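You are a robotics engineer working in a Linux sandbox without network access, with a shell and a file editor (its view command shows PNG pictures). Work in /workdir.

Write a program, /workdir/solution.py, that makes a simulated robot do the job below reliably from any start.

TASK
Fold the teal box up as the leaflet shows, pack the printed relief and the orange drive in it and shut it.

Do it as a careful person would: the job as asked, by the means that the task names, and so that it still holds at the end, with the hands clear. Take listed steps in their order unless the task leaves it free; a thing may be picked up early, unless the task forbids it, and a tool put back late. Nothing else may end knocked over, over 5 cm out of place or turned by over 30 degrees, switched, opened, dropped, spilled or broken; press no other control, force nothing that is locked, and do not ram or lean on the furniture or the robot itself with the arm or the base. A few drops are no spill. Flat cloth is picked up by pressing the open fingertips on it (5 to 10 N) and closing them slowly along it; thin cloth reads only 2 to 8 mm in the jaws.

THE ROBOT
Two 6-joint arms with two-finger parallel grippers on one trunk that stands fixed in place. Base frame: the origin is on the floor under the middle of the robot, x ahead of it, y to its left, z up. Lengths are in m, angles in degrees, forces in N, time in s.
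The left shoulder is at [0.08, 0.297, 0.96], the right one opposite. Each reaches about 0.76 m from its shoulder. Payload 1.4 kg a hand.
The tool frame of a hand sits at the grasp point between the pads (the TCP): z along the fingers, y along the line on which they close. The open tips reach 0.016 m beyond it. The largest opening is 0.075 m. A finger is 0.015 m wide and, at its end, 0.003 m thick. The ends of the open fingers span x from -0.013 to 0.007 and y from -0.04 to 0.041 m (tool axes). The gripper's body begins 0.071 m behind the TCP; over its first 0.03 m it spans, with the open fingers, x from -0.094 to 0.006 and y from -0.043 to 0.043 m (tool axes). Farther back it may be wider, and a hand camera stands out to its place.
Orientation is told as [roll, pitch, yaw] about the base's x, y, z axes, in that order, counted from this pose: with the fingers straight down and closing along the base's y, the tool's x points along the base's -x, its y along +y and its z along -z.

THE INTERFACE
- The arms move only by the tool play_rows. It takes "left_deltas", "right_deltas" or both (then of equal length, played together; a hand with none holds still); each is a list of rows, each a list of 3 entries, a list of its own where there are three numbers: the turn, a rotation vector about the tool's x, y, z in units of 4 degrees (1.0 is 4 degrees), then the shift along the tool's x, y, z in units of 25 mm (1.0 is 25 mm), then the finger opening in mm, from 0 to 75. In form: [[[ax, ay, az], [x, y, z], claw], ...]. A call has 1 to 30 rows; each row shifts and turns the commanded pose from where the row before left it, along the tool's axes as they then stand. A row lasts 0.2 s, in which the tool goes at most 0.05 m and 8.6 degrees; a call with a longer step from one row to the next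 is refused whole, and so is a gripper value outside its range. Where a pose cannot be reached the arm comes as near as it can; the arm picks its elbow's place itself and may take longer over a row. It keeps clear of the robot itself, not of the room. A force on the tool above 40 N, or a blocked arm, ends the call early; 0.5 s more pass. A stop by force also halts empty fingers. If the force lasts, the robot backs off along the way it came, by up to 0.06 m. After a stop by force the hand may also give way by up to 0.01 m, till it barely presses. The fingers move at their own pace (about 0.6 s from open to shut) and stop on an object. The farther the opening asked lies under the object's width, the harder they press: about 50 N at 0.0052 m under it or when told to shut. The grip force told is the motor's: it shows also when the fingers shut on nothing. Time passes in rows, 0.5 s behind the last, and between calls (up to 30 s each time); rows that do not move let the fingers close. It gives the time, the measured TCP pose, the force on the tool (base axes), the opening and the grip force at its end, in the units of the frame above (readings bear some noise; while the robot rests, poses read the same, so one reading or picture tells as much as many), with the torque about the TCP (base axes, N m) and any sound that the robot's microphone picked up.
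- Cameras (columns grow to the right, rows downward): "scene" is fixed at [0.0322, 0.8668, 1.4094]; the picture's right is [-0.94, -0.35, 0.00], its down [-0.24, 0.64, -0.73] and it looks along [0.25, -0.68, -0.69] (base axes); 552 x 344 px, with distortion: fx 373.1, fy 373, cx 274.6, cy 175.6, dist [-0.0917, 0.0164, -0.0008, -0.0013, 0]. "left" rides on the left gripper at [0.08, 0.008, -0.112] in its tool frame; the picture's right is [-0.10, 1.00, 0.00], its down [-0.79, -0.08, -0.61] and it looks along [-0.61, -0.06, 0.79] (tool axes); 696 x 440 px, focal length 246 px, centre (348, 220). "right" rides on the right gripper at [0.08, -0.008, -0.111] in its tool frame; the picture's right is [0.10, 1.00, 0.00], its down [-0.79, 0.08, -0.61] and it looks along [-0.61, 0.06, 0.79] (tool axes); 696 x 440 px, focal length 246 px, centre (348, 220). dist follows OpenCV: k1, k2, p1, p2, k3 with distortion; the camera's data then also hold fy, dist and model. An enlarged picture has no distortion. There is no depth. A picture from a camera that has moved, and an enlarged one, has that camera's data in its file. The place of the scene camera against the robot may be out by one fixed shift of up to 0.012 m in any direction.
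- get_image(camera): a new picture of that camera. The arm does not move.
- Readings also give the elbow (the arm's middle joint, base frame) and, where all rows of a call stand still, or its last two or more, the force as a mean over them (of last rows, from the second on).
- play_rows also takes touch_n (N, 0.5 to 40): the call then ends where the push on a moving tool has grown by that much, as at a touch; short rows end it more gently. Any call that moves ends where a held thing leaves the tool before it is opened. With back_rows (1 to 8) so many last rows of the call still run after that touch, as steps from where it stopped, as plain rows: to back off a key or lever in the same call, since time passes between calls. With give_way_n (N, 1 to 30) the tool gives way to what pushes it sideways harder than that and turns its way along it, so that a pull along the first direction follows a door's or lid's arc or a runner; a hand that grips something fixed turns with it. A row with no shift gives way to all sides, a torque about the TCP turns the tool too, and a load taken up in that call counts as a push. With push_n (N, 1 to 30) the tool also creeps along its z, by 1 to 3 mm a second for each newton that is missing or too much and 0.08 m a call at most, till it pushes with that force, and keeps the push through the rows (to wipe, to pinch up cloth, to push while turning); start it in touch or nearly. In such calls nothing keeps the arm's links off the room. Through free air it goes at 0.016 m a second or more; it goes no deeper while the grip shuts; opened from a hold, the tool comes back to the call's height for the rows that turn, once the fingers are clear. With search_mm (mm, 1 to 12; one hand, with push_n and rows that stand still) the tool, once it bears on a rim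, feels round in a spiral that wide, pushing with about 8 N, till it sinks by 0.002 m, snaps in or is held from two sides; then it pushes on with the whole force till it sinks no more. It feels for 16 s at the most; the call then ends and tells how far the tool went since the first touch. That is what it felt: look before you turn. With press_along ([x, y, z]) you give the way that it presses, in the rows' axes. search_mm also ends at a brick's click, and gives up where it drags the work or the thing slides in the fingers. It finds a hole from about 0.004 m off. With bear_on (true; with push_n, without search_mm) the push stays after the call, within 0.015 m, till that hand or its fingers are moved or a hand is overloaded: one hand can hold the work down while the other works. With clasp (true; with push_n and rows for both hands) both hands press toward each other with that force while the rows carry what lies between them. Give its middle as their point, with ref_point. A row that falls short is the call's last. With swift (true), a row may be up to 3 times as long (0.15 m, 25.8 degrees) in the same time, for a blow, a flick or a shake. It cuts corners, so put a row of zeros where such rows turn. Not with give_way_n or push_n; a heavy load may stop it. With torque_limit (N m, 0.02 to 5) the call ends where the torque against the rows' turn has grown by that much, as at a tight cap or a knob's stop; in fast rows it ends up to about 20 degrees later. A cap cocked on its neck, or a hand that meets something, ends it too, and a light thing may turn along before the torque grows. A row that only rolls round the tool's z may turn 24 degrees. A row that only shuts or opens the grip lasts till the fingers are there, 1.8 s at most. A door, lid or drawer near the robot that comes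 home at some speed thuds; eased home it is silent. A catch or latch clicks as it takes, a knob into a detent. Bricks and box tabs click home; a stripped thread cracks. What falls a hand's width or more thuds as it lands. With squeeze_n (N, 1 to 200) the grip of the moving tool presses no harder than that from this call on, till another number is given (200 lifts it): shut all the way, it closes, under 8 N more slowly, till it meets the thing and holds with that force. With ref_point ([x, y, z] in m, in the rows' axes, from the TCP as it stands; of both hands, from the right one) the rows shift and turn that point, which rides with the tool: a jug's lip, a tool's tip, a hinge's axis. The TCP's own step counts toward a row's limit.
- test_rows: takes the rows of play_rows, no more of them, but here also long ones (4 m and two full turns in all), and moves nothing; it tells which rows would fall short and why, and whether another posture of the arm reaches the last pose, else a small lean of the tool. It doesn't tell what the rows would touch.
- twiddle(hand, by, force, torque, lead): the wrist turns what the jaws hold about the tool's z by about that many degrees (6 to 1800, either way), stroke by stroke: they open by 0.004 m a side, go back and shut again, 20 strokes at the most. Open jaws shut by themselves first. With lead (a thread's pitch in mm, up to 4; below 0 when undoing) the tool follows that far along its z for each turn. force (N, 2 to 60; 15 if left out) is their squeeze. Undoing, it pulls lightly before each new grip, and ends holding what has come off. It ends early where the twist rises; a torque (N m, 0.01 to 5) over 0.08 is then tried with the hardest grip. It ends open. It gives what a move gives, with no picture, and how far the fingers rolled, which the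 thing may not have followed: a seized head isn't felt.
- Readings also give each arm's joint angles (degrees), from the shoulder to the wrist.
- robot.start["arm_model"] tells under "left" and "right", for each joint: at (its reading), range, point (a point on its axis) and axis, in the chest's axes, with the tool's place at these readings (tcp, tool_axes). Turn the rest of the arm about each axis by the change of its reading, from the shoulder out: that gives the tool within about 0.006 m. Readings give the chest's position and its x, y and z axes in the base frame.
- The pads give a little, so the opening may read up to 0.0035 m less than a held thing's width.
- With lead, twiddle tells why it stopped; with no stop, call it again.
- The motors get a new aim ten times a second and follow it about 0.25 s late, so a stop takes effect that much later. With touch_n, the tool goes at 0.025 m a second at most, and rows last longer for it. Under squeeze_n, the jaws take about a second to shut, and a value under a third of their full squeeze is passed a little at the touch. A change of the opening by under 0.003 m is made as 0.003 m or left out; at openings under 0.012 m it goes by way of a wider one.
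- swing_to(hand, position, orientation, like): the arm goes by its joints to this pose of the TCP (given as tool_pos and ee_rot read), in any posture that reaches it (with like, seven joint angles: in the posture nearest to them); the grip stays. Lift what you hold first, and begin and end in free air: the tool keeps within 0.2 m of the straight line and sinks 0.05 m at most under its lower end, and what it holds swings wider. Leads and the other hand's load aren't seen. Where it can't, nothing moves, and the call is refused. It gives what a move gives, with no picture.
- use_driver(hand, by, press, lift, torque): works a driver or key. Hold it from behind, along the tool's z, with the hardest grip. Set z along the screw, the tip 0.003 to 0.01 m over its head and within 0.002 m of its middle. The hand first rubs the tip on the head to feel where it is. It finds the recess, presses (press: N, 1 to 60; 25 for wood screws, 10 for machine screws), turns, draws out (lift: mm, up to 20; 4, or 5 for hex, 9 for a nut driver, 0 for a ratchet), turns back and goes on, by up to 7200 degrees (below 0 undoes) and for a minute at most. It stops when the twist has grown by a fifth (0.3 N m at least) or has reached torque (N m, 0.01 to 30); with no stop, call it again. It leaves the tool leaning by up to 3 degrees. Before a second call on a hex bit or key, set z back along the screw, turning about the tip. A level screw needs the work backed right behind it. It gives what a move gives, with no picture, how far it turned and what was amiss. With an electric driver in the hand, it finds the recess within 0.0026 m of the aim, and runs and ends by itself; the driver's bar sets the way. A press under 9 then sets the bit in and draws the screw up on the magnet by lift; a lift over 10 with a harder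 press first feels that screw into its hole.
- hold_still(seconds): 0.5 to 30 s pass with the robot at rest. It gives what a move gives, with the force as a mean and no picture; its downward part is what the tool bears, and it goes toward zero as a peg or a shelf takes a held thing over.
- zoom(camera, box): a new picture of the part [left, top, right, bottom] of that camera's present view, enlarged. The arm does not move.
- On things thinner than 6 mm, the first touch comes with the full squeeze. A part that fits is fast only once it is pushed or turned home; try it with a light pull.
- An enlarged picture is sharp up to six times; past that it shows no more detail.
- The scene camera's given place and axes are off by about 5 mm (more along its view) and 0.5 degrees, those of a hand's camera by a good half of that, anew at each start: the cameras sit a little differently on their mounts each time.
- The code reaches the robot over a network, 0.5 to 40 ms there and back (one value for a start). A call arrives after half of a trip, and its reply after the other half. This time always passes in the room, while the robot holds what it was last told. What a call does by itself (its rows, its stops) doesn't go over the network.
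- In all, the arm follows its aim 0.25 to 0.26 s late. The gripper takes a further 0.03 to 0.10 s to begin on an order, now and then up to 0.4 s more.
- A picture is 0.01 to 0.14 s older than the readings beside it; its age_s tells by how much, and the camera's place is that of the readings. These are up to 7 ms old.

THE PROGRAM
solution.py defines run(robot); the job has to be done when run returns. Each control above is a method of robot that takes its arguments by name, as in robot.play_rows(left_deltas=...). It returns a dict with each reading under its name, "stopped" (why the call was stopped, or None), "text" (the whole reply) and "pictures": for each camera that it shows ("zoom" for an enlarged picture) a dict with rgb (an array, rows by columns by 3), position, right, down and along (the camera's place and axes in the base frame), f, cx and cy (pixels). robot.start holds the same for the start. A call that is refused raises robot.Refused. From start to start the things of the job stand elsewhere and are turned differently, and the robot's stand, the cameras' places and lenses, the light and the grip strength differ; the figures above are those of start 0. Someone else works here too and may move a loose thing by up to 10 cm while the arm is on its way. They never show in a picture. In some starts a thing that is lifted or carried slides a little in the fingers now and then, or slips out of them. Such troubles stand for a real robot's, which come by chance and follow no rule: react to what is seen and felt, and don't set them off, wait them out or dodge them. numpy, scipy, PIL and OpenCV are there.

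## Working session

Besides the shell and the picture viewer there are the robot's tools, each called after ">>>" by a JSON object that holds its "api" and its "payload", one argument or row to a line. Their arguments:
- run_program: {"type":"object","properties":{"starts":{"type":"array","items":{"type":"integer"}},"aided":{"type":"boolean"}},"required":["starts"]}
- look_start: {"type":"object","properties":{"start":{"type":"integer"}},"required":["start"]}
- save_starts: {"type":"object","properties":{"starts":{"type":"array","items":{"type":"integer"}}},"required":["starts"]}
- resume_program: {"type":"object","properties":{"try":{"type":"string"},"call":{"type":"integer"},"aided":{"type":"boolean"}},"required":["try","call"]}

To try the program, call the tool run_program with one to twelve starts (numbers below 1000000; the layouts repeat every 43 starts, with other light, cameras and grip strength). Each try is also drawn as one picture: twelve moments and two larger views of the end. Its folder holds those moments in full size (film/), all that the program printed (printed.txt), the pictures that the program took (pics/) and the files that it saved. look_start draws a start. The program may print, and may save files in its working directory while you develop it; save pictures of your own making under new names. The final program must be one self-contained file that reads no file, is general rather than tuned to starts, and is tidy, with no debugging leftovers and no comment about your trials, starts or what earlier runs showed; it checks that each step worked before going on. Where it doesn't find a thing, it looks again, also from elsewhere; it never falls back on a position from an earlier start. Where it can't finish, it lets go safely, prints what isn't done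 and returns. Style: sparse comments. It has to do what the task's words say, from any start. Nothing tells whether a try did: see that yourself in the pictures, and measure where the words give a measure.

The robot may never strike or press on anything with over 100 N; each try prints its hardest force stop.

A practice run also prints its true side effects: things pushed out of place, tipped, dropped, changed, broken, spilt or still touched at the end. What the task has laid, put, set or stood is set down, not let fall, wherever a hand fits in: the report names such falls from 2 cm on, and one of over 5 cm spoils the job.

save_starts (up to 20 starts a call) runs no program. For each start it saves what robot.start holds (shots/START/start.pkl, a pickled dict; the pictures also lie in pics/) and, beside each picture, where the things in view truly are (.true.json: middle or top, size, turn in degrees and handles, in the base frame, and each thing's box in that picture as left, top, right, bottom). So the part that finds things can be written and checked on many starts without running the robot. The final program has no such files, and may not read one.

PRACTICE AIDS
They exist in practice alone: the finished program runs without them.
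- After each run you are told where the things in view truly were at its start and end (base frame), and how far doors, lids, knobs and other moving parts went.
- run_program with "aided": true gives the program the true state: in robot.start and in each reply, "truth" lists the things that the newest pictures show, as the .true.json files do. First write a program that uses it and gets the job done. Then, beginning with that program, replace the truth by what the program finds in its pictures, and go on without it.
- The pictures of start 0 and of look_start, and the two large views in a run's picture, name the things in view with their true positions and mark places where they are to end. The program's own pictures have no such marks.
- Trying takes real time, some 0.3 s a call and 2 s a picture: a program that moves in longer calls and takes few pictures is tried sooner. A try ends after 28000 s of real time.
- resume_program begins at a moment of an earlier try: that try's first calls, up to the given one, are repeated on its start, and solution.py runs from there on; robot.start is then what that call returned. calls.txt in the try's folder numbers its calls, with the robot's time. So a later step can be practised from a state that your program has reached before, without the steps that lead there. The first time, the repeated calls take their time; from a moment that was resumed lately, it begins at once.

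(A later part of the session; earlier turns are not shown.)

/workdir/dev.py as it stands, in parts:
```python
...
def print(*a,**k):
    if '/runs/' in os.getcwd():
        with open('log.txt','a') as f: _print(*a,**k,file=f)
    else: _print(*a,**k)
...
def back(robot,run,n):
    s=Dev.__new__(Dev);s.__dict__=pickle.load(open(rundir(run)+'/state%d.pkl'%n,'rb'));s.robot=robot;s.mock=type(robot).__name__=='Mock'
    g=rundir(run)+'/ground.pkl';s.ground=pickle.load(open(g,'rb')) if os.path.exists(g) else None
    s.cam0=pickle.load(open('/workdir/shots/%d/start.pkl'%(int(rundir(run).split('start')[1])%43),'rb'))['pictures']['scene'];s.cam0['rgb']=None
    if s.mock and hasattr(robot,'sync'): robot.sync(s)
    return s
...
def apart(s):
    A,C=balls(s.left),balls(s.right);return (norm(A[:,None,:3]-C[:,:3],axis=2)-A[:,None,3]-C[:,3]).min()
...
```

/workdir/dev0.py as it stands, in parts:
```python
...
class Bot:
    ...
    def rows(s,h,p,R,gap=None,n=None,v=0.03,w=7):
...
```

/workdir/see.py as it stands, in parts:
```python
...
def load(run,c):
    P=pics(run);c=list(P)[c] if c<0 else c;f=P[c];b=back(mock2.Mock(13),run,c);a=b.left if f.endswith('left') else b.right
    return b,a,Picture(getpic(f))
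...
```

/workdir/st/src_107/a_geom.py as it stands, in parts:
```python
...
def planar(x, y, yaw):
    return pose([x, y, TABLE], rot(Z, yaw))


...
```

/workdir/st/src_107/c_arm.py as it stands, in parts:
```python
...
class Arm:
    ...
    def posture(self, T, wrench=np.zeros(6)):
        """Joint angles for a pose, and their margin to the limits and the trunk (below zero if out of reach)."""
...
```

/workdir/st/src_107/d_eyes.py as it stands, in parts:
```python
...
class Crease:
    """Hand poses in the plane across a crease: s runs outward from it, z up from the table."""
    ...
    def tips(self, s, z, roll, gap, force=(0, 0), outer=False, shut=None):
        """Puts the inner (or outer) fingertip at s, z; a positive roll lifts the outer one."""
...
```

View /workdir/v/m.png

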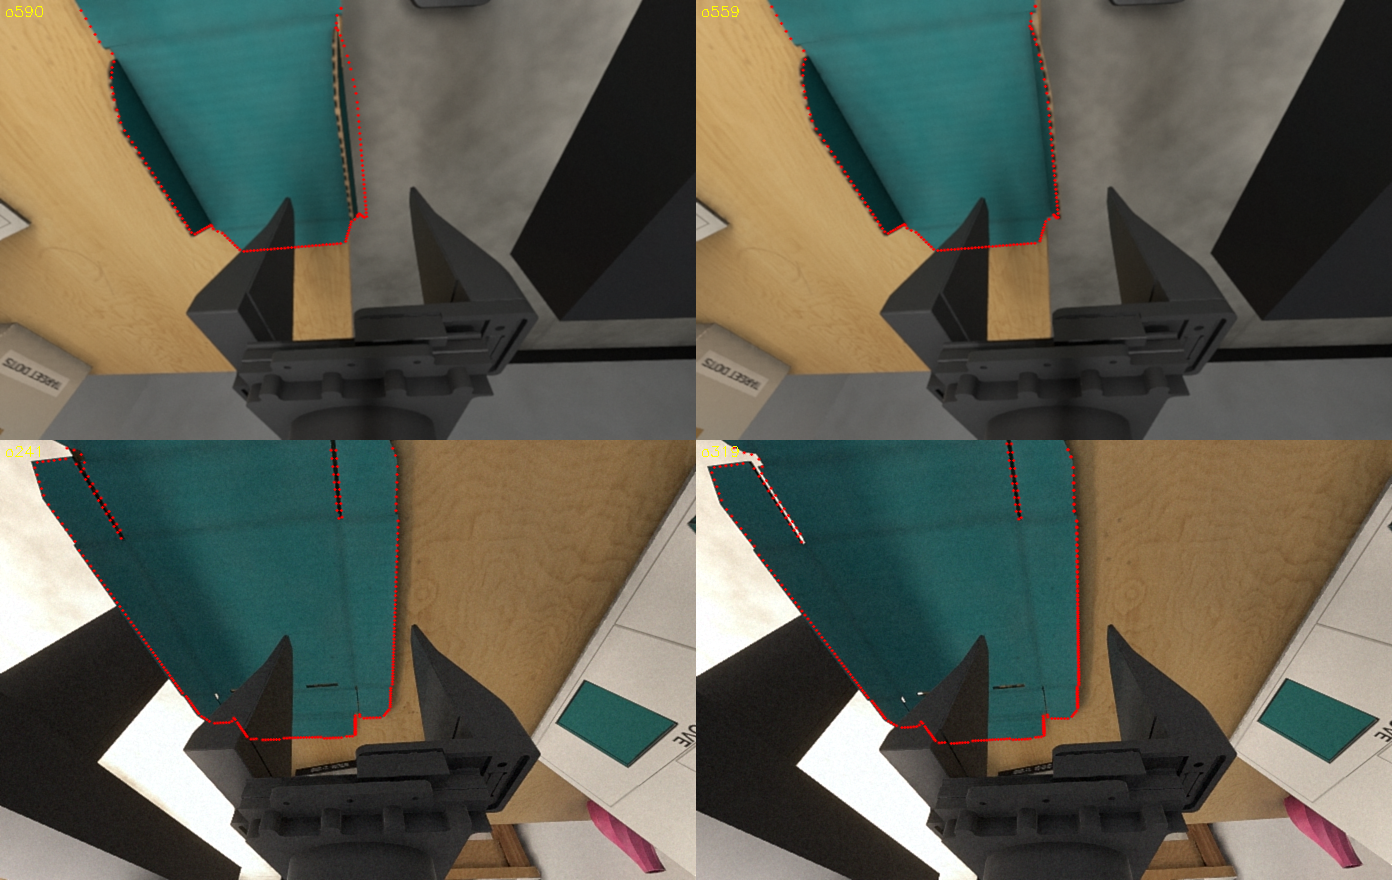

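```bash
cd /workdir; sed -n 1,58p src/b_vision.py; grep -n "clear\b" src/*.py | grep -v "def \|self.clear(" | cut -c1-150
```

```text
from a_geom import *


class Picture:
    """An undistorted picture with its colour classes. Pixels count from the first pixel's middle."""

    def __init__(self, data):
        self.f = np.array([data['f'], data.get('fy', data['f'])])
        self.c = np.array([data['cx'], data['cy']]) - 0.5
        rgb = np.ascontiguousarray(data['rgb'])
        if data.get('dist') is not None:
            K = np.array([[self.f[0], 0, self.c[0]], [0, self.f[1], self.c[1]], [0, 0, 1]])
            rgb = cv2.undistort(rgb, K, np.array(data['dist'], float))
        axes = np.array([data['right'], data['down'], data['along']]).T
        self.T = pose(1000 * np.array(data['position']), Rotation.from_matrix(axes).as_matrix())
        self.rgb, self.shown = rgb, np.ones(rgb.shape[:2], 'f4')
        r, g, b = cv2.split(cv2.GaussianBlur(rgb.astype('f4'), (0, 0), 0.5))
        self.level = 0.5 * (g + b) - 0.72 * r
        self.teal = np.clip((np.minimum(g, 1.25 * b) - r) / (g + r + 20) / 0.16 - 0.45, 0, 1)
        grey = (self.teal < 0.5) & (r - b < 0.12 * (r + b) + 6) & (r < 105)
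        robot = cv2.morphologyEx(grey.astype('u1'), cv2.MORPH_OPEN, np.ones((5, 5), 'u1'))
        self.clear = 1 - cv2.dilate(robot, np.ones((3, 3), 'u1')).astype('f4')
        self.sort()

    def sort(self):
        """Tells wood and orange from the rest, by their tint against the table's."""
        r, g, b = cv2.split(cv2.GaussianBlur(self.rgb.astype('f4'), (0, 0), 0.8) + 6)
        red, yellow = np.log(r / g), np.log(g / b)
        likely = (red > 0.02) & (red < 0.42) & (yellow > 0.27) & (yellow < 0.75) & (g > 45)
        if likely.any():
            red, yellow, g = red - np.median(red[likely]), yellow - np.median(yellow[likely]), g / np.median(g[likely])
        self.orange = (red > 0.25) & (yellow > 0.08) & (g > 0.15)
        self.wood = (red > -0.22) & (red + yellow > -0.27) & (yellow > -0.22) & (g > 0.27) & ~self.orange

    def outline(self, T, P):
        return cv2.convexHull(np.clip(self.project(T, P), -3000, 3000).astype('f4'))[:, 0]

    def hide(self, T, P, rim=5):
        cv2.fillConvexPoly(self.shown, self.outline(T, P).astype('i4'), 0)
        cv2.polylines(self.shown, [self.outline(T, P).astype('i4')], True, 0, 2 * rim)

    def project(self, T, P):
        Q = (P - T[:3, 3]) @ T[:3, :3]
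        return Q[..., :2] / np.maximum(Q[..., 2:], 1) * self.f + self.c

    def rays(self, T, px):
        d = (np.asarray(px, float) - self.c) / self.f
        return np.concatenate([d, np.ones_like(d[..., :1])], -1) @ T[:3, :3].T

    def lift(self, T, px, z):
        d = self.rays(T, px)
        return T[:3, 3] + d * (z - T[2, 3]) / np.minimum(d[..., 2:], -1e-3)

    def inside(self, px, margin=3):
        return ((px > margin) & (px < np.array(self.teal.shape[::-1]) - 1 - margin)).all(-1)


def both(half):
src/b_vision.py:22:        self.clear = 1 - cv2.dilate(robot, np.ones((3, 3), 'u1')).astype('f4')
src/b_vision.py:178:            score = (step * sample(pic.clear, px + n)).sum(1) - 0.02 * (norm(grid[:, 0], axis=1) + 3 * abs(yaw))
src/b_vision.py:191:        rows, cols = np.nonzero(region * (pic.clear > 0))
src/b_vision.py:211:        seen = sample((2 * pic.teal - 1) * pic.clear, px).astype('f4')
src/b_vision.py:227:        level, teal, clear = sample(pic.level, line), sample(pic.teal, line), sample(pic.clear, line)
src/b_vision.py:231:        peak &= (teal[:, :-8] > 0.7) & (low < 0.45) & (clear[:, 8:] > 0.9) & (clear[:, 4:-4] > 0.9)
src/b_vision.py:236:        return px + offset[:, None] * n, peak.any(1), clear[:, len(s) // 2 - 4:len(s) // 2 + 5].min(1) > 0.9
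src/b_vision.py:246:            found, ok, clear = self.edges(pic, px, n, reach)
src/b_vision.py:263:        return dict(T=T, angles=angles, count=good.sum(), share=good.sum() / max(clear.sum(), 1), H=H[:6, :6],
src/h_front.py:29:            # The outer finger has to come down clear of the leaning inner wall.
```

```bash
cd /workdir; python3 - <<'EOF'
import pickle,itertools
R=pickle.load(open('/tmp/rows.pkl','rb'))
for name in ('side+','side-','wing+','wing-','flap'):
    print(name)
    for k,g in itertools.groupby([r for r in R if r[0]==name and r[3]<24],lambda r:r[7]):
        g=list(g);print('  ',k,' '.join('%d/%d%s'%(r[4],r[5],'s' if r[6]>5 else '') for r in g))
EOF
```

```text
side+
   106_10 3/3 6/8 22/26
   106_11 2/8 11/15s 27/28
   106_14 8/10 25/27
   106_18 8/10 23/26
   106_20 8/10 24/29
   106_23 5/7 12/14s 29/32
   106_4 4/6 8/11s 24/28
   106_7 0/0 0/0 0/0 0/0 0/0 0/6 1/7s 5/9s 2/9s 5/10s 5/11s 24/29
   106_8 11/0 0/0 5/9 7/12 23/27
   107_1 10/0 0/0 3/3 8/10 24/28
   107_10 4/5 11/14s 26/28
   107_11 3/7 14/17s 33/35
   107_12 1/1 9/11 26/29
   107_13 7/11 25/28
   107_15 5/8 13/16 31/33
   107_19 6/8 19/22 35/37
   107_20 5/9 13/17s 31/34
   107_23 6/8 10/13s 28/31
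   107_6 8/8 25/28
   107_7 0/0 0/0 0/0 0/2 0/3s 0/3 0/5s 1/7s 0/7s 2/7s 1/8s 3/9s 5/10s 5/10s 5/10s 4/10s
   107_9 8/13 28/31
side-
   106_10 8/12 26/29
   106_11 7/12 19/24
   106_14 8/12 23/25
   106_18 0/0 0/0 11/12 24/27
   106_20 13/14 28/28
   106_23 8/12 18/22 32/34
   106_4 9/14 22/30s
   106_7 0/0 4/13 17/23 38/35
   106_8 7/13 33/27
   107_1 7/13 34/28
   107_10 8/12 23/27
   107_11 9/13 27/30
   107_12 7/12 13/17 25/27
   107_13 0/1 7/12 23/28
   107_15 7/11 26/28
   107_19 14/14 29/31
   107_20 14/13 28/28
   107_23 9/14 27/30
   107_6 8/12 26/30
   107_9 8/12 27/30
wing+
   106_11 13/8 25/28
   106_14 3/0 3/1 15/13 32/34
   106_18 15/13 28/30
   106_20 13/10 30/33
   106_4 12/8 23/25
   106_8 11/13 32/36
   107_1 2/0 2/0 2/0 2/0 2/1 12/10 30/32
   107_10 2/0 2/0 3/0 13/7 24/25
   107_11 7/6 26/28
   107_12 2/0 2/0 2/0 11/0 2/0 3/2 11/12 32/34
   107_13 3/0 13/10 36/37
   107_15 3/0 3/0 14/10 28/31
   107_20 13/8 29/32
   107_23 13/8 29/30
   107_6 14/9 29/32
wing-
   106_14 8/1 8/0 8/0 8/1 7/1 10/1 2/0 14/15 39/39
   106_18 14/16 38/41
   106_4 9/15 36/38
   106_8 15/14 35/37
   107_1 14/14 34/36
   107_10 1/0 11/7 28/30
   107_11 13/14 35/37
   107_12 2/1 2/1 3/2 16/16 40/42
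   107_13 15/15 36/38
   107_15 13/13 27/29
   107_20 9/17 35/37
   107_23 9/0 0/0 13/13 32/34
   107_6 7/0 0/0 0/0 0/1 15/16 37/40
flap
   106_14 4/14 22/22 50/50
   106_18 17/18 43/43
   106_4 14/15 45/44
   106_8 5/13 19/21 50/48
   107_1 14/14 39/38
   107_10 13/15 40/40
   107_11 13/15 46/45
   107_12 12/14 39/39
   107_13 13/14 39/38
   107_15 14/15 47/47
   107_20 14/15 44/44
   107_23 13/14 38/37
   107_6 14/15 37/38
```

```bash
cd /workdir; python3 - <<'EOF'
import pickle,itertools
R=pickle.load(open('/tmp/rows.pkl','rb'))
for name in ('top',):
    for k,g in itertools.groupby([r for r in R if r[0]==name and r[7][:3]=='107'],lambda r:r[7]):
        g=list(g);print('  ',k,' '.join('%d/%d%s'%(r[4],r[5],'s' if r[6]>5 else '') for r in g))
EOF
cut -c1-150 runs/107_start9/log.txt | awk '/>> raise_flap top/{p=1} p' | head -120 | grep -v " sq " | cut -c1-135
```

```text
   107_1 3/4 11/7s 16/11 22/18 28/24 40/35 83/77
   107_10 3/3 4/4 7/7s 16/14 20/17 25/22 33/28 45/39 83/76
   107_11 1/3 4/5 6/6 16/13 24/20 30/26 41/36 85/77
   107_12 1/2 4/4 6/7s 11/8 10/10 12/12 22/20 30/27 43/39 84/76
   107_13 3/4 5/6 7/8s 15/14 23/20 33/28 44/39 82/75
   107_15 4/4 9/8 17/15 24/21 29/26 39/35 79/73
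   107_19 4/4 8/7 16/13 22/18 30/24 36/31 48/41 60/52s 68/60s 64/80 66/80 67/80 70/80 71/82
   107_20 3/4 4/6 6/7 15/12 22/18 27/23 35/30 45/39 83/75
   107_23 2/3 5/5s 4/6 7/8s 16/15 24/20 31/26 40/35 70/62s 86/78
   107_6 3/4s 6/7s 6/7 14/13 21/18 26/22s 31/26 39/34 75/68 84/76
   107_9 5/2 9/2 16/6 25/9 29/13 39/17 84/38
269 >> raise_flap top t=437
273 look l 229 0.74 [361.5 140.7   1. ] [12.5  3.7  1. ] top=2/0
280 roll in [-16.9   7.4] out [40.1 31.7] F [-0.4 -3.7 21.6] gap 62.0 10 top=17 inn=23
284 look l 186 0.76 [360.7 140.2   1.1] [11.7  3.2  1.1] top=5/2
291 roll in [-15.2   5.4] out [36.  27.6] F [-2.  -4.7 21.4] gap 55.8 4 top=16 inn=30 fe+=83
295 look l 225 0.75 [363.3 140.4   0.7] [12.3  2.4  0.7] top=9/2 inn=0/9
301 roll in [-21.2   3.4] out [31.  30.3] F [-0.3 -1.  20.9] gap 58.7 0 top=22 inn=33
306 look l 239 0.82 [363.  140.7   0.7] [12.   2.7  0.7] top=16/6 inn=0/13
313 roll in [-23.4   3.7] out [26.8 29.4] F [-0.5 -2.2 18.6] gap 56.4 0 top=26 inn=36
318 look l 186 0.74 [364.2 140.4   0.7] [12.2  2.4  0.7] top=25/9 inn=0/16
324 roll in [-23.8   3.5] out [23.8 28.4] F [-1.4 -1.6 19.7] gap 53.8 0 top=30 inn=44
329 look l 205 0.79 [363.5 141.7   0.7] [11.5  3.7  0.7] top=29/13 inn=0/21
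335 roll in [-27.1   3.4] out [20.5 27.8] F [-1.3 -2.4 22. ] gap 53.5 0 top=38 inn=50
340 look l 194 0.76 [363.6 141.8   0.8] [11.6  3.8  0.8] top=39/17 inn=0/25
345 roll in [-29.9   3.7] out [ 8.9 23.7] F [-1.8 -0.8 22.5] gap 43.6 0 top=48 inn=55
346 over in [-26.5   4. ] out [-9.1 13.4] F [-0.8  1.2 23.9] gap 19.8 14 fe-=85 top=70 inn=91 fe+=85
351 look l 163 0.63 [364.  141.4   0.7] [12.   3.4  0.7] top=84/38 inn=0/50
351 >> raise_front t=557
358 roll in [-17.6   3.1] out [34.9 31. ] F [-0.4 -2.  23.9] gap 59.4 1 fro=38 top=54
363 look l 282 0.81 [364.7 141.5   0.7] [12.7  3.5  0.7] fro=19/18 top=83/38 inn=0/50
370 roll in [-25.9   3.2] out [24.4 29.5] F [-0.3 -1.5 21.8] gap 56.8 0 fe-=85 fro=62 top=48
375 look l 289 0.77 [365.  142.    0.8] [12.   3.   0.8] fro=26/32 top=91/38 inn=0/50
380 roll in [-31.7   3.5] out [12.6 26.3] F [-0.9 -0.9 22.7] gap 49.8 0 s-=84 fe-=88 fro=84 top=39 fe+=88
385 look l 268 0.86 [365.2 142.1   0.8] [12.2  3.1  0.8] fro=43/44 top=83/38 inn=0/50
392 roll in [-37.2   2.9] out [ 5.2 17.7] F [-0.9 -1.3 22.6] gap 44.9 2 s-=77 fe-=131 fro=97 top=35 s+=79 inn=48 fe+=143
397 look l 221 0.76 [365.  142.7   0.7] [12.   3.7  0.7] fro=54/56 top=76/35 inn=0/47
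404 look r 161 0.81 [366.1 140.4   0.5] [13.1  1.4  0.5] top=77/35 inn=0/47
404 >> roll_over t=640
406 up in [-46.4  89.2] out [-3.9 27.5] F [-1.1 -8.2  0.9] gap 74.9 1 s-=78 fe-=99 fro=92 top=33 fe+=98
410 154.7283774243906 in [-31.9  63.8] out [ 1.2 28.3] F [-0.6 -3.5 -1.4] gap 48.5 1 
412 170 in [-32.6  51.3] out [ 3.7 23.8] F [-0.8 -2.7  0.7] gap 45.5 0 fe-=91 fro=87 top=36 inn=58 fe+=91
416 185 in [-35.3  38.5] out [ 3.4 16.3] F [-0.8 -1.2  3.5] gap 44.6 0 s-=82 fe-=94 fro=91 s+=82 inn=75 fe+=94
417 200 in [-32.7  33.8] out [ 2.5 16.4] F [ 0.1 -0.9  5.6] gap 39.3 2 fe-=92 top=38 inn=84 fe+=92
418 215 in [-29.4  21.8] out [3.6 8.5] F [0.2 0.1 3.2] gap 35.6 1 s-=85 fe-=89 fro=87 top=52 s+=85 inn=88 fe+=89
419 228 in [-25.3  18.3] out [2.4 5.8] F [1.1 1.1 2.5] gap 30.4 2 inn=95
420 low in [-27.8   3.9] out [3.2 4. ] F [1.3 0.7 6.1] gap 31.0 6 top=58 inn=88
421 clamp in [-6.2  3.1] out [2.4 3.2] F [ 0.5 -0.2  2. ] gap 8.6 26 s-=88 fro=90 top=64 s+=88 inn=116
422 eased in [-7.6  4.2] out [1.  4.3] F [ 0.7  1.8 14. ] gap 8.6 26 
426 look r 209 0.79 [366.5 143.7   0.8] [13.5  5.7  0.8] fro=56/56 top=83/38 inn=23/68
426 >> roll_over t=672
430 up in [-49.5  76.2] out [ 0.4 25.8] F [-1.2 -9.7  1.2] gap 70.9 3 fe-=92 top=38 s+=85 inn=68 fe+=92
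431 175 in [-36.4  48.3] out [ 1.6 26.4] F [-1.  -5.7 -0.8] gap 43.9 2 
434 185 in [-36.4  23.6] out [2.2 3.4] F [-1.2 -1.2  1.2] gap 43.6 0 fe-=89 fro=83 top=45 s+=87 inn=84 fe+=89
435 200 in [-36.8  18.4] out [1.4 1.2] F [0.4 0.6 2.3] gap 41.9 1 top=41 inn=90
436 STOP stopped in row 2 (right hand): the held thing left the tool; the commanded pose is now the measured one
438 STOP stopped in row 1 (right hand): the held thing left the tool; the commanded pose is now the measured one
440 STOP stopped in row 1 (right hand): the held thing left the tool; the commanded pose is now the measured one
442 215 in [-31.8  12.9] out [1.7 0.9] F [-1.1 -1.8  5.2] gap 35.6 1 fro=85 s+=88 inn=98
443 228 in [-27.7  13. ] out [1.4 1.2] F [-0.7 -1.7  5.3] gap 31.4 3 fro=86 inn=106
444 low in [-28.6   2.9] out [3.4 3.8] F [ 0.9 -1.9  7.3] gap 32.0 7 fro=88 top=44 inn=99
445 clamp in [-6.9  3.1] out [1.7 3.5] F [-0.7 -1.9  2. ] gap 8.6 57 fro=91 top=58 inn=121
446 eased in [-7.2  3.6] out [1.7 3.7] F [-0.7  1.3 13.7] gap 8.9 14 top=60 inn=119
450 look r 244 0.83 [366.7 143.5   1.2] [12.7  5.5  1.2] fro=56/56 top=84/38 inn=24/71
450 >> roll_over t=704
453 up in [-50.   74.4] out [ 0.3 24.9] F [ 0.1 -9.3  1.5] gap 70.6 2 fe-=91 top=38 s+=85 inn=71 fe+=92
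454 175 in [-36.1  46.5] out [ 2.  24.7] F [-0.8 -6.1 -0.6] gap 43.9 3 
456 185 in [-35.1  23.9] out [3.6 3.8] F [-0.3  0.   0.9] gap 43.6 0 fe-=89 fro=82 top=44 s+=88 inn=86 fe+=89
457 200 in [-34.7  18.1] out [2.4 1.5] F [ 0.2 -0.3  2.4] gap 40.6 0 top=41 inn=93
458 STOP stopped in row 2 (right hand): the held thing left the tool; the commanded pose is now the measured one
460 215 in [-31.2  13.4] out [2.2 1. ] F [-0.2 -0.7  4.3] gap 35.6 1 fro=85 inn=99
461 STOP stopped in row 2 (right hand): the held thing left the tool; the commanded pose is now the measured one
463 228 in [-25.5  13.1] out [2.4 1.2] F [-0.4 -1.1  6.3] gap 30.4 2 fro=87 top=43 inn=106
464 low in [-27.5   3.6] out [3.9 4.1] F [ 0.9 -1.9  6.8] gap 31.4 7 top=45 inn=99
465 clamp in [-5.7  3.4] out [2.5 3.7] F [-0.4 -0.5  2.5] gap 8.3 58 fro=91 top=58 inn=122
466 eased in [-7.2  4.2] out [1.7 4.3] F [-0.9  1.1 15. ] gap 8.9 14 top=60 inn=119
470 look r 208 0.83 [366.9 141.9   1.3] [12.9  4.9  0.3] fro=57/56 top=84/38 inn=25/71
470 >> roll_over t=731
475 up in [-50.9  78.1] out [-1.2 28.8] F [ 1.  -8.8  0.2] gap 70.0 3 fe-=91 top=38 s+=85 inn=71 fe+=92
476 175 in [-36.5  50.1] out [ 1.7 28.4] F [-0.3 -7.  -1.2] gap 43.9 3 
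478 185 in [-35.7  26.3] out [2.9 6.1] F [-1.3 -2.1  1.8] gap 43.6 1 fe-=89 fro=81 top=43 s+=88 inn=84 fe+=89
480 200 in [-35.   16.4] out [2.4 0.8] F [-0.7 -2.3  2.9] gap 40.6 0 inn=91
481 STOP stopped in row 2 (right hand): the held thing left the tool; the commanded pose is now the measured one
483 215 in [-31.7  12.6] out [1.8 0.7] F [ 3.2 -0.9  9.1] gap 35.6 4 fro=84 top=38 s+=89 inn=102
484 228 in [-29.   12.5] out [0.6 0.4] F [ 0.1 -2.5  4.3] gap 32.0 7 fro=86 top=30 inn=115
485 STOP stopped in row 3 (right hand): the held thing left the tool; the commanded pose is now the measured one
489 low in [-28.2   3.7] out [3.8 4.7] F [ 2.9 -1.6  8.4] gap 32.0 6 fro=89 top=43 s+=87 inn=100
490 clamp in [-6.5  2.7] out [2.1 3.1] F [ 0.5 -2.8  3. ] gap 8.6 55 fro=91 top=57 inn=122
491 eased in [-8.2  3.8] out [0.7 3.9] F [ 0.   0.1 13.5] gap 8.9 14 top=60 inn=120
495 look r 210 0.82 [367.9 141.3   1.4] [12.9  5.3  0.4] fro=56/56 top=84/38 inn=25/72
495 >> roll_over t=762
499 up in [-50.4  74.8] out [-0.3 25.1] F [-0.3 -8.9  0.9] gap 70.6 3 fe-=91 top=38 s+=85 inn=72 fe+=92
500 175 in [-36.5  46.9] out [ 1.9 25. ] F [-2.8 -6.2  0.1] gap 44.2 2 
502 185 in [-34.6  24.3] out [4.  3.4] F [-1.2 -0.2  2.3] gap 43.9 0 fe-=89 fro=82 top=43 s+=88 inn=88 fe+=89
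503 200 in [-36.3  18.4] out [1.8 1.1] F [0.5 1.1 1. ] gap 41.9 5 top=39 inn=91
504 215 in [-31.9  13.6] out [1.7 0.8] F [-0.7  0.9  3.8] gap 36.0 6 fro=85 top=31 inn=108
505 STOP stopped in row 2 (right hand): the held thing left the tool; the commanded pose is now the measured one
507 228 in [-25.4  12.6] out [2.7 0.4] F [-0.3  0.6  4.5] gap 30.7 2 fro=87 top=40 s+=89
509 STOP stopped in row 1 (right hand): the held thing left the tool; the commanded pose is now the measured one
511 low in [-27.4   3. ] out [3.6 3.8] F [-0.8 -4.5  7. ] gap 31.0 4 top=45 s+=87 inn=100
512 clamp in [-7.   3.4] out [1.6 3.8] F [ 0.  -1.5  3.4] gap 8.6 57 fro=91 top=58 inn=122
513 eased in [-7.   3.4] out [1.9 3.5] F [ 0.7  0.9 14. ] gap 8.9 13 top=60 inn=119
517 look r 207 0.82 [368.1 140.9   1.7] [13.1  4.9  0.7] fro=56/56 top=84/38 inn=25/72
517 >> roll_over t=791
521 up in [-49.9  74. ] out [-0. 24.] F [-0.6 -9.4  2.3] gap 70.6 2 fe-=91 top=38 s+=85 inn=72 fe+=92
522 175 in [-36.8  45.4] out [ 1.4 23.8] F [-1.7 -7.  -1.2] gap 43.9 3 
525 185 in [-36.5  21.3] out [2.3 1.4] F [0.  0.3 0.7] gap 43.6 0 fe-=89 fro=82 top=44 s+=88 inn=86 fe+=89
526 200 in [-35.6  17.7] out [1.5 1.2] F [-0.3 -1.6  4.5] gap 40.6 0 top=41 inn=93
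527 STOP stopped in row 2 (right hand): the held thing left the tool; the commanded pose is now the measured one
529 215 in [-31.5  13.3] out [1.6 1.1] F [0.7 0.2 3.4] gap 35.3 2 fro=85 inn=101
530 228 in [-31.8  14.7] out [1.7 0.7] F [0.7 2.8 5.8] gap 36.3 23 top=22 inn=114
531 STOP stopped in row 3 (right hand): the held thing left the tool; the commanded pose is now the measured one
534 STOP stopped in row 1 (right hand): the held thing left the tool; the commanded pose is now the measured one
538 low in [-26.5   2.6] out [4.5 4. ] F [ 0.2 -3.2 10.1] gap 31.0 3 be-=89 fro=89 top=43 inn=102
539 clamp in [-6.4  3. ] out [2.2 3.4] F [ 0.1 -3.   3.8] gap 8.6 57 fro=91 top=58 inn=121
540 eased in [-6.7  3.6] out [2.2 3.8] F [ 1.2 -0.5 15.9] gap 8.9 13 top=60 inn=119
544 look r 211 0.81 [367.6 139.3   2. ] [12.6  5.3  1. ] fro=56/56 top=69/38 inn=43/72
544 >> roll_over t=824
548 up in [-50.6  73.1] out [-0.5 23.3] F [ 0.4 -9.2  1.3] gap 70.6 2 fe-=91 top=38 s+=85 inn=72 fe+=92
549 175 in [-37.1  45.6] out [ 1.7 23.7] F [-1.3 -5.9  0.3] gap 44.6 3 
```

```bash
cd /workdir; for r in 105_start8 106_start8 107_start9 107_start6; do echo == $r; cut -c1-150 runs/$r/log.txt | awk '/>> raise_flap top/{p=1} />> raise_front/{p=0} p' | grep -E "sq|roll|over" | head -16 | sed 's/ [sf]e\?[+-]=[0-9]*//g' | cut -c1-110; done
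```

```text
== 105_start8
359 sq in [-16.9   1.9] out [47.6 -0.1] F [ 0.  -5.4 21.9] gap 64.6 10
360 roll in [-13.2   5.6] out [40.7 29.3] F [-0.6 -6.1 20.4] gap 58.9 9 top=14 inn=24
370 sq in [-14.6   2.9] out [46.5  0.6] F [-1.2 -2.7 22.2] gap 61.1 15 top=1 inn=6
371 roll in [-7.5  4.7] out [37.  24.1] F [-0.1 -6.8 15.3] gap 48.6 8 top=13 inn=27
380 sq in [-17.7   3.3] out [48.4  2.1] F [-0.7 -0.6 22.1] gap 66.2 7 top=1 inn=8
381 roll in [-22.6   3.5] out [29.5 30.2] F [ 0.4  0.  22.9] gap 58.6 0 top=16 inn=38
391 sq in [-18.1   3.4] out [45.9  2.4] F [-1.  -0.3 22. ] gap 64.0 14 top=2 inn=17
392 roll in [-22.6   3.5] out [27.5 29.2] F [ 0.6 -0.7 22.9] gap 56.3 0 top=17 inn=41
402 sq in [-19.8   3.7] out [45.8  2.5] F [ 0.1  0.3 23.3] gap 65.6 6 top=4 inn=19
403 roll in [-24.5   3.7] out [26.7 29.5] F [ 0.1 -0.8 22.4] gap 57.3 0 top=18 inn=45
413 sq in [-20.6   3. ] out [43.7  1.8] F [ 0.4 -0.8 23.4] gap 64.3 8 top=6 inn=23
414 roll in [-25.7   3.8] out [23.5 28.5] F [ 0.  -0.8 23.5] gap 55.0 0 top=20 inn=51
424 sq in [-19.6   3.2] out [41.2  1.8] F [-0.5  1.7 22. ] gap 60.8 7 top=7 inn=30
425 roll in [-26.9   3.8] out [23.  28.6] F [ 0.5  0.3 22.2] gap 55.7 0 top=19 inn=51
435 sq in [-19.8   3.2] out [42.3  1.7] F [-0.2  0.1 21.8] gap 62.1 1 top=8 inn=27
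436 roll in [-25.8   3.6] out [23.  28.2] F [ 0.3 -0.2 22.9] gap 54.7 0 top=20 inn=51
== 106_start8
378 sq in [-18.    2.2] out [47.9 -0.2] F [ 0.1 -6.2 22. ] gap 65.9 15
379 roll in [-9.5  4.7] out [35.9 24.6] F [ 0.1 -5.8 14.1] gap 49.6 7 top=18 inn=13
388 sq in [-24.    2.5] out [42.6  1.6] F [ 0.  -2.3 21.7] gap 66.6 4 top=5 inn=1
389 roll in [-25.5   4.5] out [24.  30.7] F [-0.6 -4.7 19.5] gap 56.0 5 top=33 inn=16
397 sq in [-24.6   2.6] out [39.7  1.9] F [ 1.1 -0.8 20.8] gap 64.3 12 top=12 inn=3
398 roll in [-24.9   3.7] out [22.7 29.4] F [ 0.1 -2.7 20. ] gap 54.1 8 top=40 inn=17
408 sq in [-24.1   2.5] out [38.6  1.7] F [ 1.6 -1.  21.6] gap 62.7 12 top=17 inn=5
409 roll in [-25.4   4. ] out [20.1 28.8] F [ 0.4 -2.1 20. ] gap 51.8 7 top=47 inn=18
417 sq in [-23.5   2.4] out [37.6  1.5] F [ 1.  -0.9 22.1] gap 61.1 11 top=21 inn=6
418 roll in [-25.8   3.2] out [17.1 26. ] F [ 1.1 -2.2 21.3] gap 48.6 6 top=52 inn=18
426 sq in [-26.2   2.1] out [34.3  1. ] F [ 1.  -0.6 22.1] gap 60.5 5 top=27 inn=6
427 roll in [-29.4   3.6] out [ 7.7 22.5] F [-0.7 -2.  21.4] gap 41.6 0 top=72 inn=18
428 over in [-28.2   4.3] out [-10.8  13.1] F [-0.1 -1.4 22.3] gap 19.5 2 top=105 inn=13
437 overfold in [-34.5   4. ] out [-14.1  14.6] F [ 0.  -0.8 19.3] gap 23.0 0 top=134
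== 107_start9
279 sq in [-18.    1.9] out [48.7 -0.4] F [-0.8 -5.5 24.4] gap 66.7 13
280 roll in [-16.9   7.4] out [40.1 31.7] F [-0.4 -3.7 21.6] gap 62.0 10 top=17 inn=23
290 sq in [-15.   3.] out [49.4  0.9] F [ 0.3 -4.8 24.4] gap 64.4 12 top=2 inn=6
291 roll in [-15.2   5.4] out [36.  27.6] F [-2.  -4.7 21.4] gap 55.8 4 top=16 inn=30
300 sq in [-18.9   6.4] out [47.1  5.3] F [-0.6  0.7 23.2] gap 66.0 13 top=2 inn=10
301 roll in [-21.2   3.4] out [31.  30.3] F [-0.3 -1.  20.9] gap 58.7 0 top=22 inn=33
312 sq in [-18.5   6.7] out [46.2  5.6] F [-2.3  1.7 22. ] gap 64.7 13 top=6 inn=15
313 roll in [-23.4   3.7] out [26.8 29.4] F [-0.5 -2.2 18.6] gap 56.4 0 top=26 inn=36
323 sq in [-24.4   6.2] out [43.3  5.6] F [-1.1 -0.8 23.3] gap 67.7 9 top=9 inn=18
324 roll in [-23.8   3.5] out [23.8 28.4] F [-1.4 -1.6 19.7] gap 53.8 0 top=30 inn=44
334 sq in [-29.5   7.5] out [40.1  6. ] F [ 0.  -1.1 22.4] gap 69.6 5 top=13 inn=23
335 roll in [-27.1   3.4] out [20.5 27.8] F [-1.3 -2.4 22. ] gap 53.5 0 top=38 inn=50
344 sq in [-28.2   6.8] out [28.9  4.7] F [-1.4  0.8 23.9] gap 57.1 3 top=24 inn=35
345 roll in [-29.9   3.7] out [ 8.9 23.7] F [-1.8 -0.8 22.5] gap 43.6 0 top=48 inn=55
346 over in [-26.5   4. ] out [-9.1 13.4] F [-0.8  1.2 23.9] gap 19.8 14 top=70 inn=91
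== 107_start6
291 sq in [-16.4   2.1] out [48.2  0.1] F [ 1.  -6.1 20.5] gap 64.6 15
292 roll in [-13.1   5.3] out [31.2 24.6] F [ 0.9 -4.7 14.2] gap 48.3 0 top=4
303 sq in [-17.3   1.8] out [48.4 -0.4] F [ 0.4 -5.4 21.9] gap 65.7 11 
304 roll in [-12.7   5.2] out [32.2 24.8] F [-0.9 -4.7 15.3] gap 49.0 6 top=21 inn=12
313 sq in [-16.   2.] out [45.2  0.1] F [ 0.7 -4.8 21.5] gap 61.2 14 top=7 inn=1
314 roll in [-12.2   4.4] out [35.5 25.4] F [ 2.8 -4.8 17.5] gap 52.1 6 top=26 inn=16
322 sq in [-17.8   2.9] out [47.2  2.4] F [ 1.6 -1.2 21.6] gap 65.0 12 top=8 inn=2
323 roll in [-21.8   2.9] out [30.  29.3] F [-0.7 -2.3 22.1] gap 58.1 3 top=33 inn=16
333 sq in [-19.9   3.3] out [47.4  2.1] F [ 0.4 -1.3 21.7] gap 67.3 8 top=13 inn=3
334 roll in [-22.    3.7] out [28.7 29.8] F [-0.7 -2.1 21.2] gap 57.0 4 top=42 inn=18
344 sq in [-21.2   2.9] out [45.7  2.1] F [-0.5 -0.3 21. ] gap 66.9 5 top=18 inn=5
346 roll in [-24.   3.] out [24.  27.7] F [ 0.2 -4.8 21.6] gap 54.0 0 top=22
357 sq in [-18.3   3.7] out [45.2  3.5] F [ 1.3 -0.6 20.9] gap 63.5 12 top=20
358 roll in [-24.8   3.1] out [20.8 26.5] F [-1.3 -1.5 21.8] gap 51.3 5 top=51 inn=18
368 sq in [-21.6   3.2] out [41.1  2.5] F [ 0.2  0.3 20.6] gap 62.7 8 top=27 inn=8
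369 roll in [-29.8   3.3] out [13.3 24.2] F [-1.1 -2.7 23.7] gap 47.9 0 top=65 inn=18
```

```bash
cd /workdir
cat > /tmp/t.py <<'EOF'
import sys;sys.path.insert(0,'/workdir')
from dev import *
s=back(None,(107,9),422)
for a in s.arms: a.caution=0
def setp(a,T,gap,w=np.zeros(6)):
    q,m=a.posture(T,w);a.meant=q;a.goal=T;a.gap=gap;return m
for Bx in (365,400):
  s.box=planar(Bx,140,0)
  for ur in (0,25,40):
    for lr in (0,12):
        c=Crease(s,s.right,[ur,-86.6],[0,-1],-1,lr);T,g,w=c.tips(1.5,3.5,0,9,(0,-10),outer=True);mr=setp(s.right,T,9,w)
        res=[]
        for ul in (-65,-45):
          for flip in (1,-1):
            for roll in (20,30,40,50):
              for lean in (-30,-15,0,15,30):
                cl=Crease(s,s.left,[ul,-86.6],[0,-1],flip,lean);T,g,w=cl.tips(-6,47,roll,0,(0,-20));m=setp(s.left,T,0,w)
                if m>4: res.append((round(apart(s)),ul,flip,roll,lean,round(m)))
        print(Bx,ur,lr,round(mr),[max((r for r in res if r[3]==k),default=None) for k in (20,30,40,50)])
EOF
python3 /tmp/t.py
```

```text
365 0 0 36 [(-39, -45, -1, 20, -30, 32), (-30, -65, -1, 30, 0, 12), (-22, -45, -1, 40, -15, 58), (-16, -45, -1, 50, 0, 28)]
365 0 12 41 [(-34, -65, -1, 20, -30, 36), (-31, -65, -1, 30, -30, 40), (-21, -65, -1, 40, -15, 60), (-15, -45, -1, 50, 0, 28)]
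365 25 0 28 [(-22, -65, -1, 20, 0, 20), (-10, -65, -1, 30, 0, 12), (-9, -65, -1, 40, 0, 8), (-4, -65, -1, 50, 0, 8)]
365 25 12 46 [(-33, -45, -1, 20, -30, 32), (-29, -45, -1, 30, -15, 53), (-20, -65, -1, 40, -15, 60), (-15, -45, -1, 50, 0, 28)]
365 40 0 21 [(-17, -65, -1, 20, 0, 20), (-7, -65, -1, 30, 0, 12), (6, -65, -1, 40, 0, 8), (9, -65, -1, 50, 0, 8)]
365 40 12 42 [(-35, -45, -1, 20, -30, 32), (-28, -65, -1, 30, 0, 12), (-15, -65, -1, 40, 0, 8), (-8, -65, -1, 50, 0, 8)]
400 0 0 23 [(-24, -45, -1, 20, 15, 16), (-16, -45, -1, 30, 15, 11), (-13, -45, -1, 40, 15, 10), (-5, -45, -1, 50, 15, 11)]
400 0 12 43 [(-34, -65, -1, 20, -30, 29), (-28, -45, -1, 30, 15, 11), (-18, -45, -1, 40, 15, 10), (-9, -45, -1, 50, 15, 11)]
400 25 0 8 [(-20, -45, -1, 20, 15, 16), (-10, -45, -1, 30, 15, 11), (-3, -45, -1, 40, 15, 10), (3, -45, -1, 50, 15, 11)]
400 25 12 35 [(-25, -45, -1, 20, 15, 16), (-16, -45, -1, 30, 15, 11), (-13, -45, -1, 40, 15, 10), (-5, -45, -1, 50, 15, 11)]
400 40 0 -1 [(-13, -45, -1, 20, 15, 16), (-5, -45, -1, 30, 15, 11), (7, -45, -1, 40, 15, 10), (14, -45, -1, 50, 15, 11)]
400 40 12 29 [(-20, -45, -1, 20, 15, 16), (-10, -45, -1, 30, 15, 11), (-8, -45, -1, 40, 15, 10), (-1, -45, -1, 50, 15, 11)]
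```

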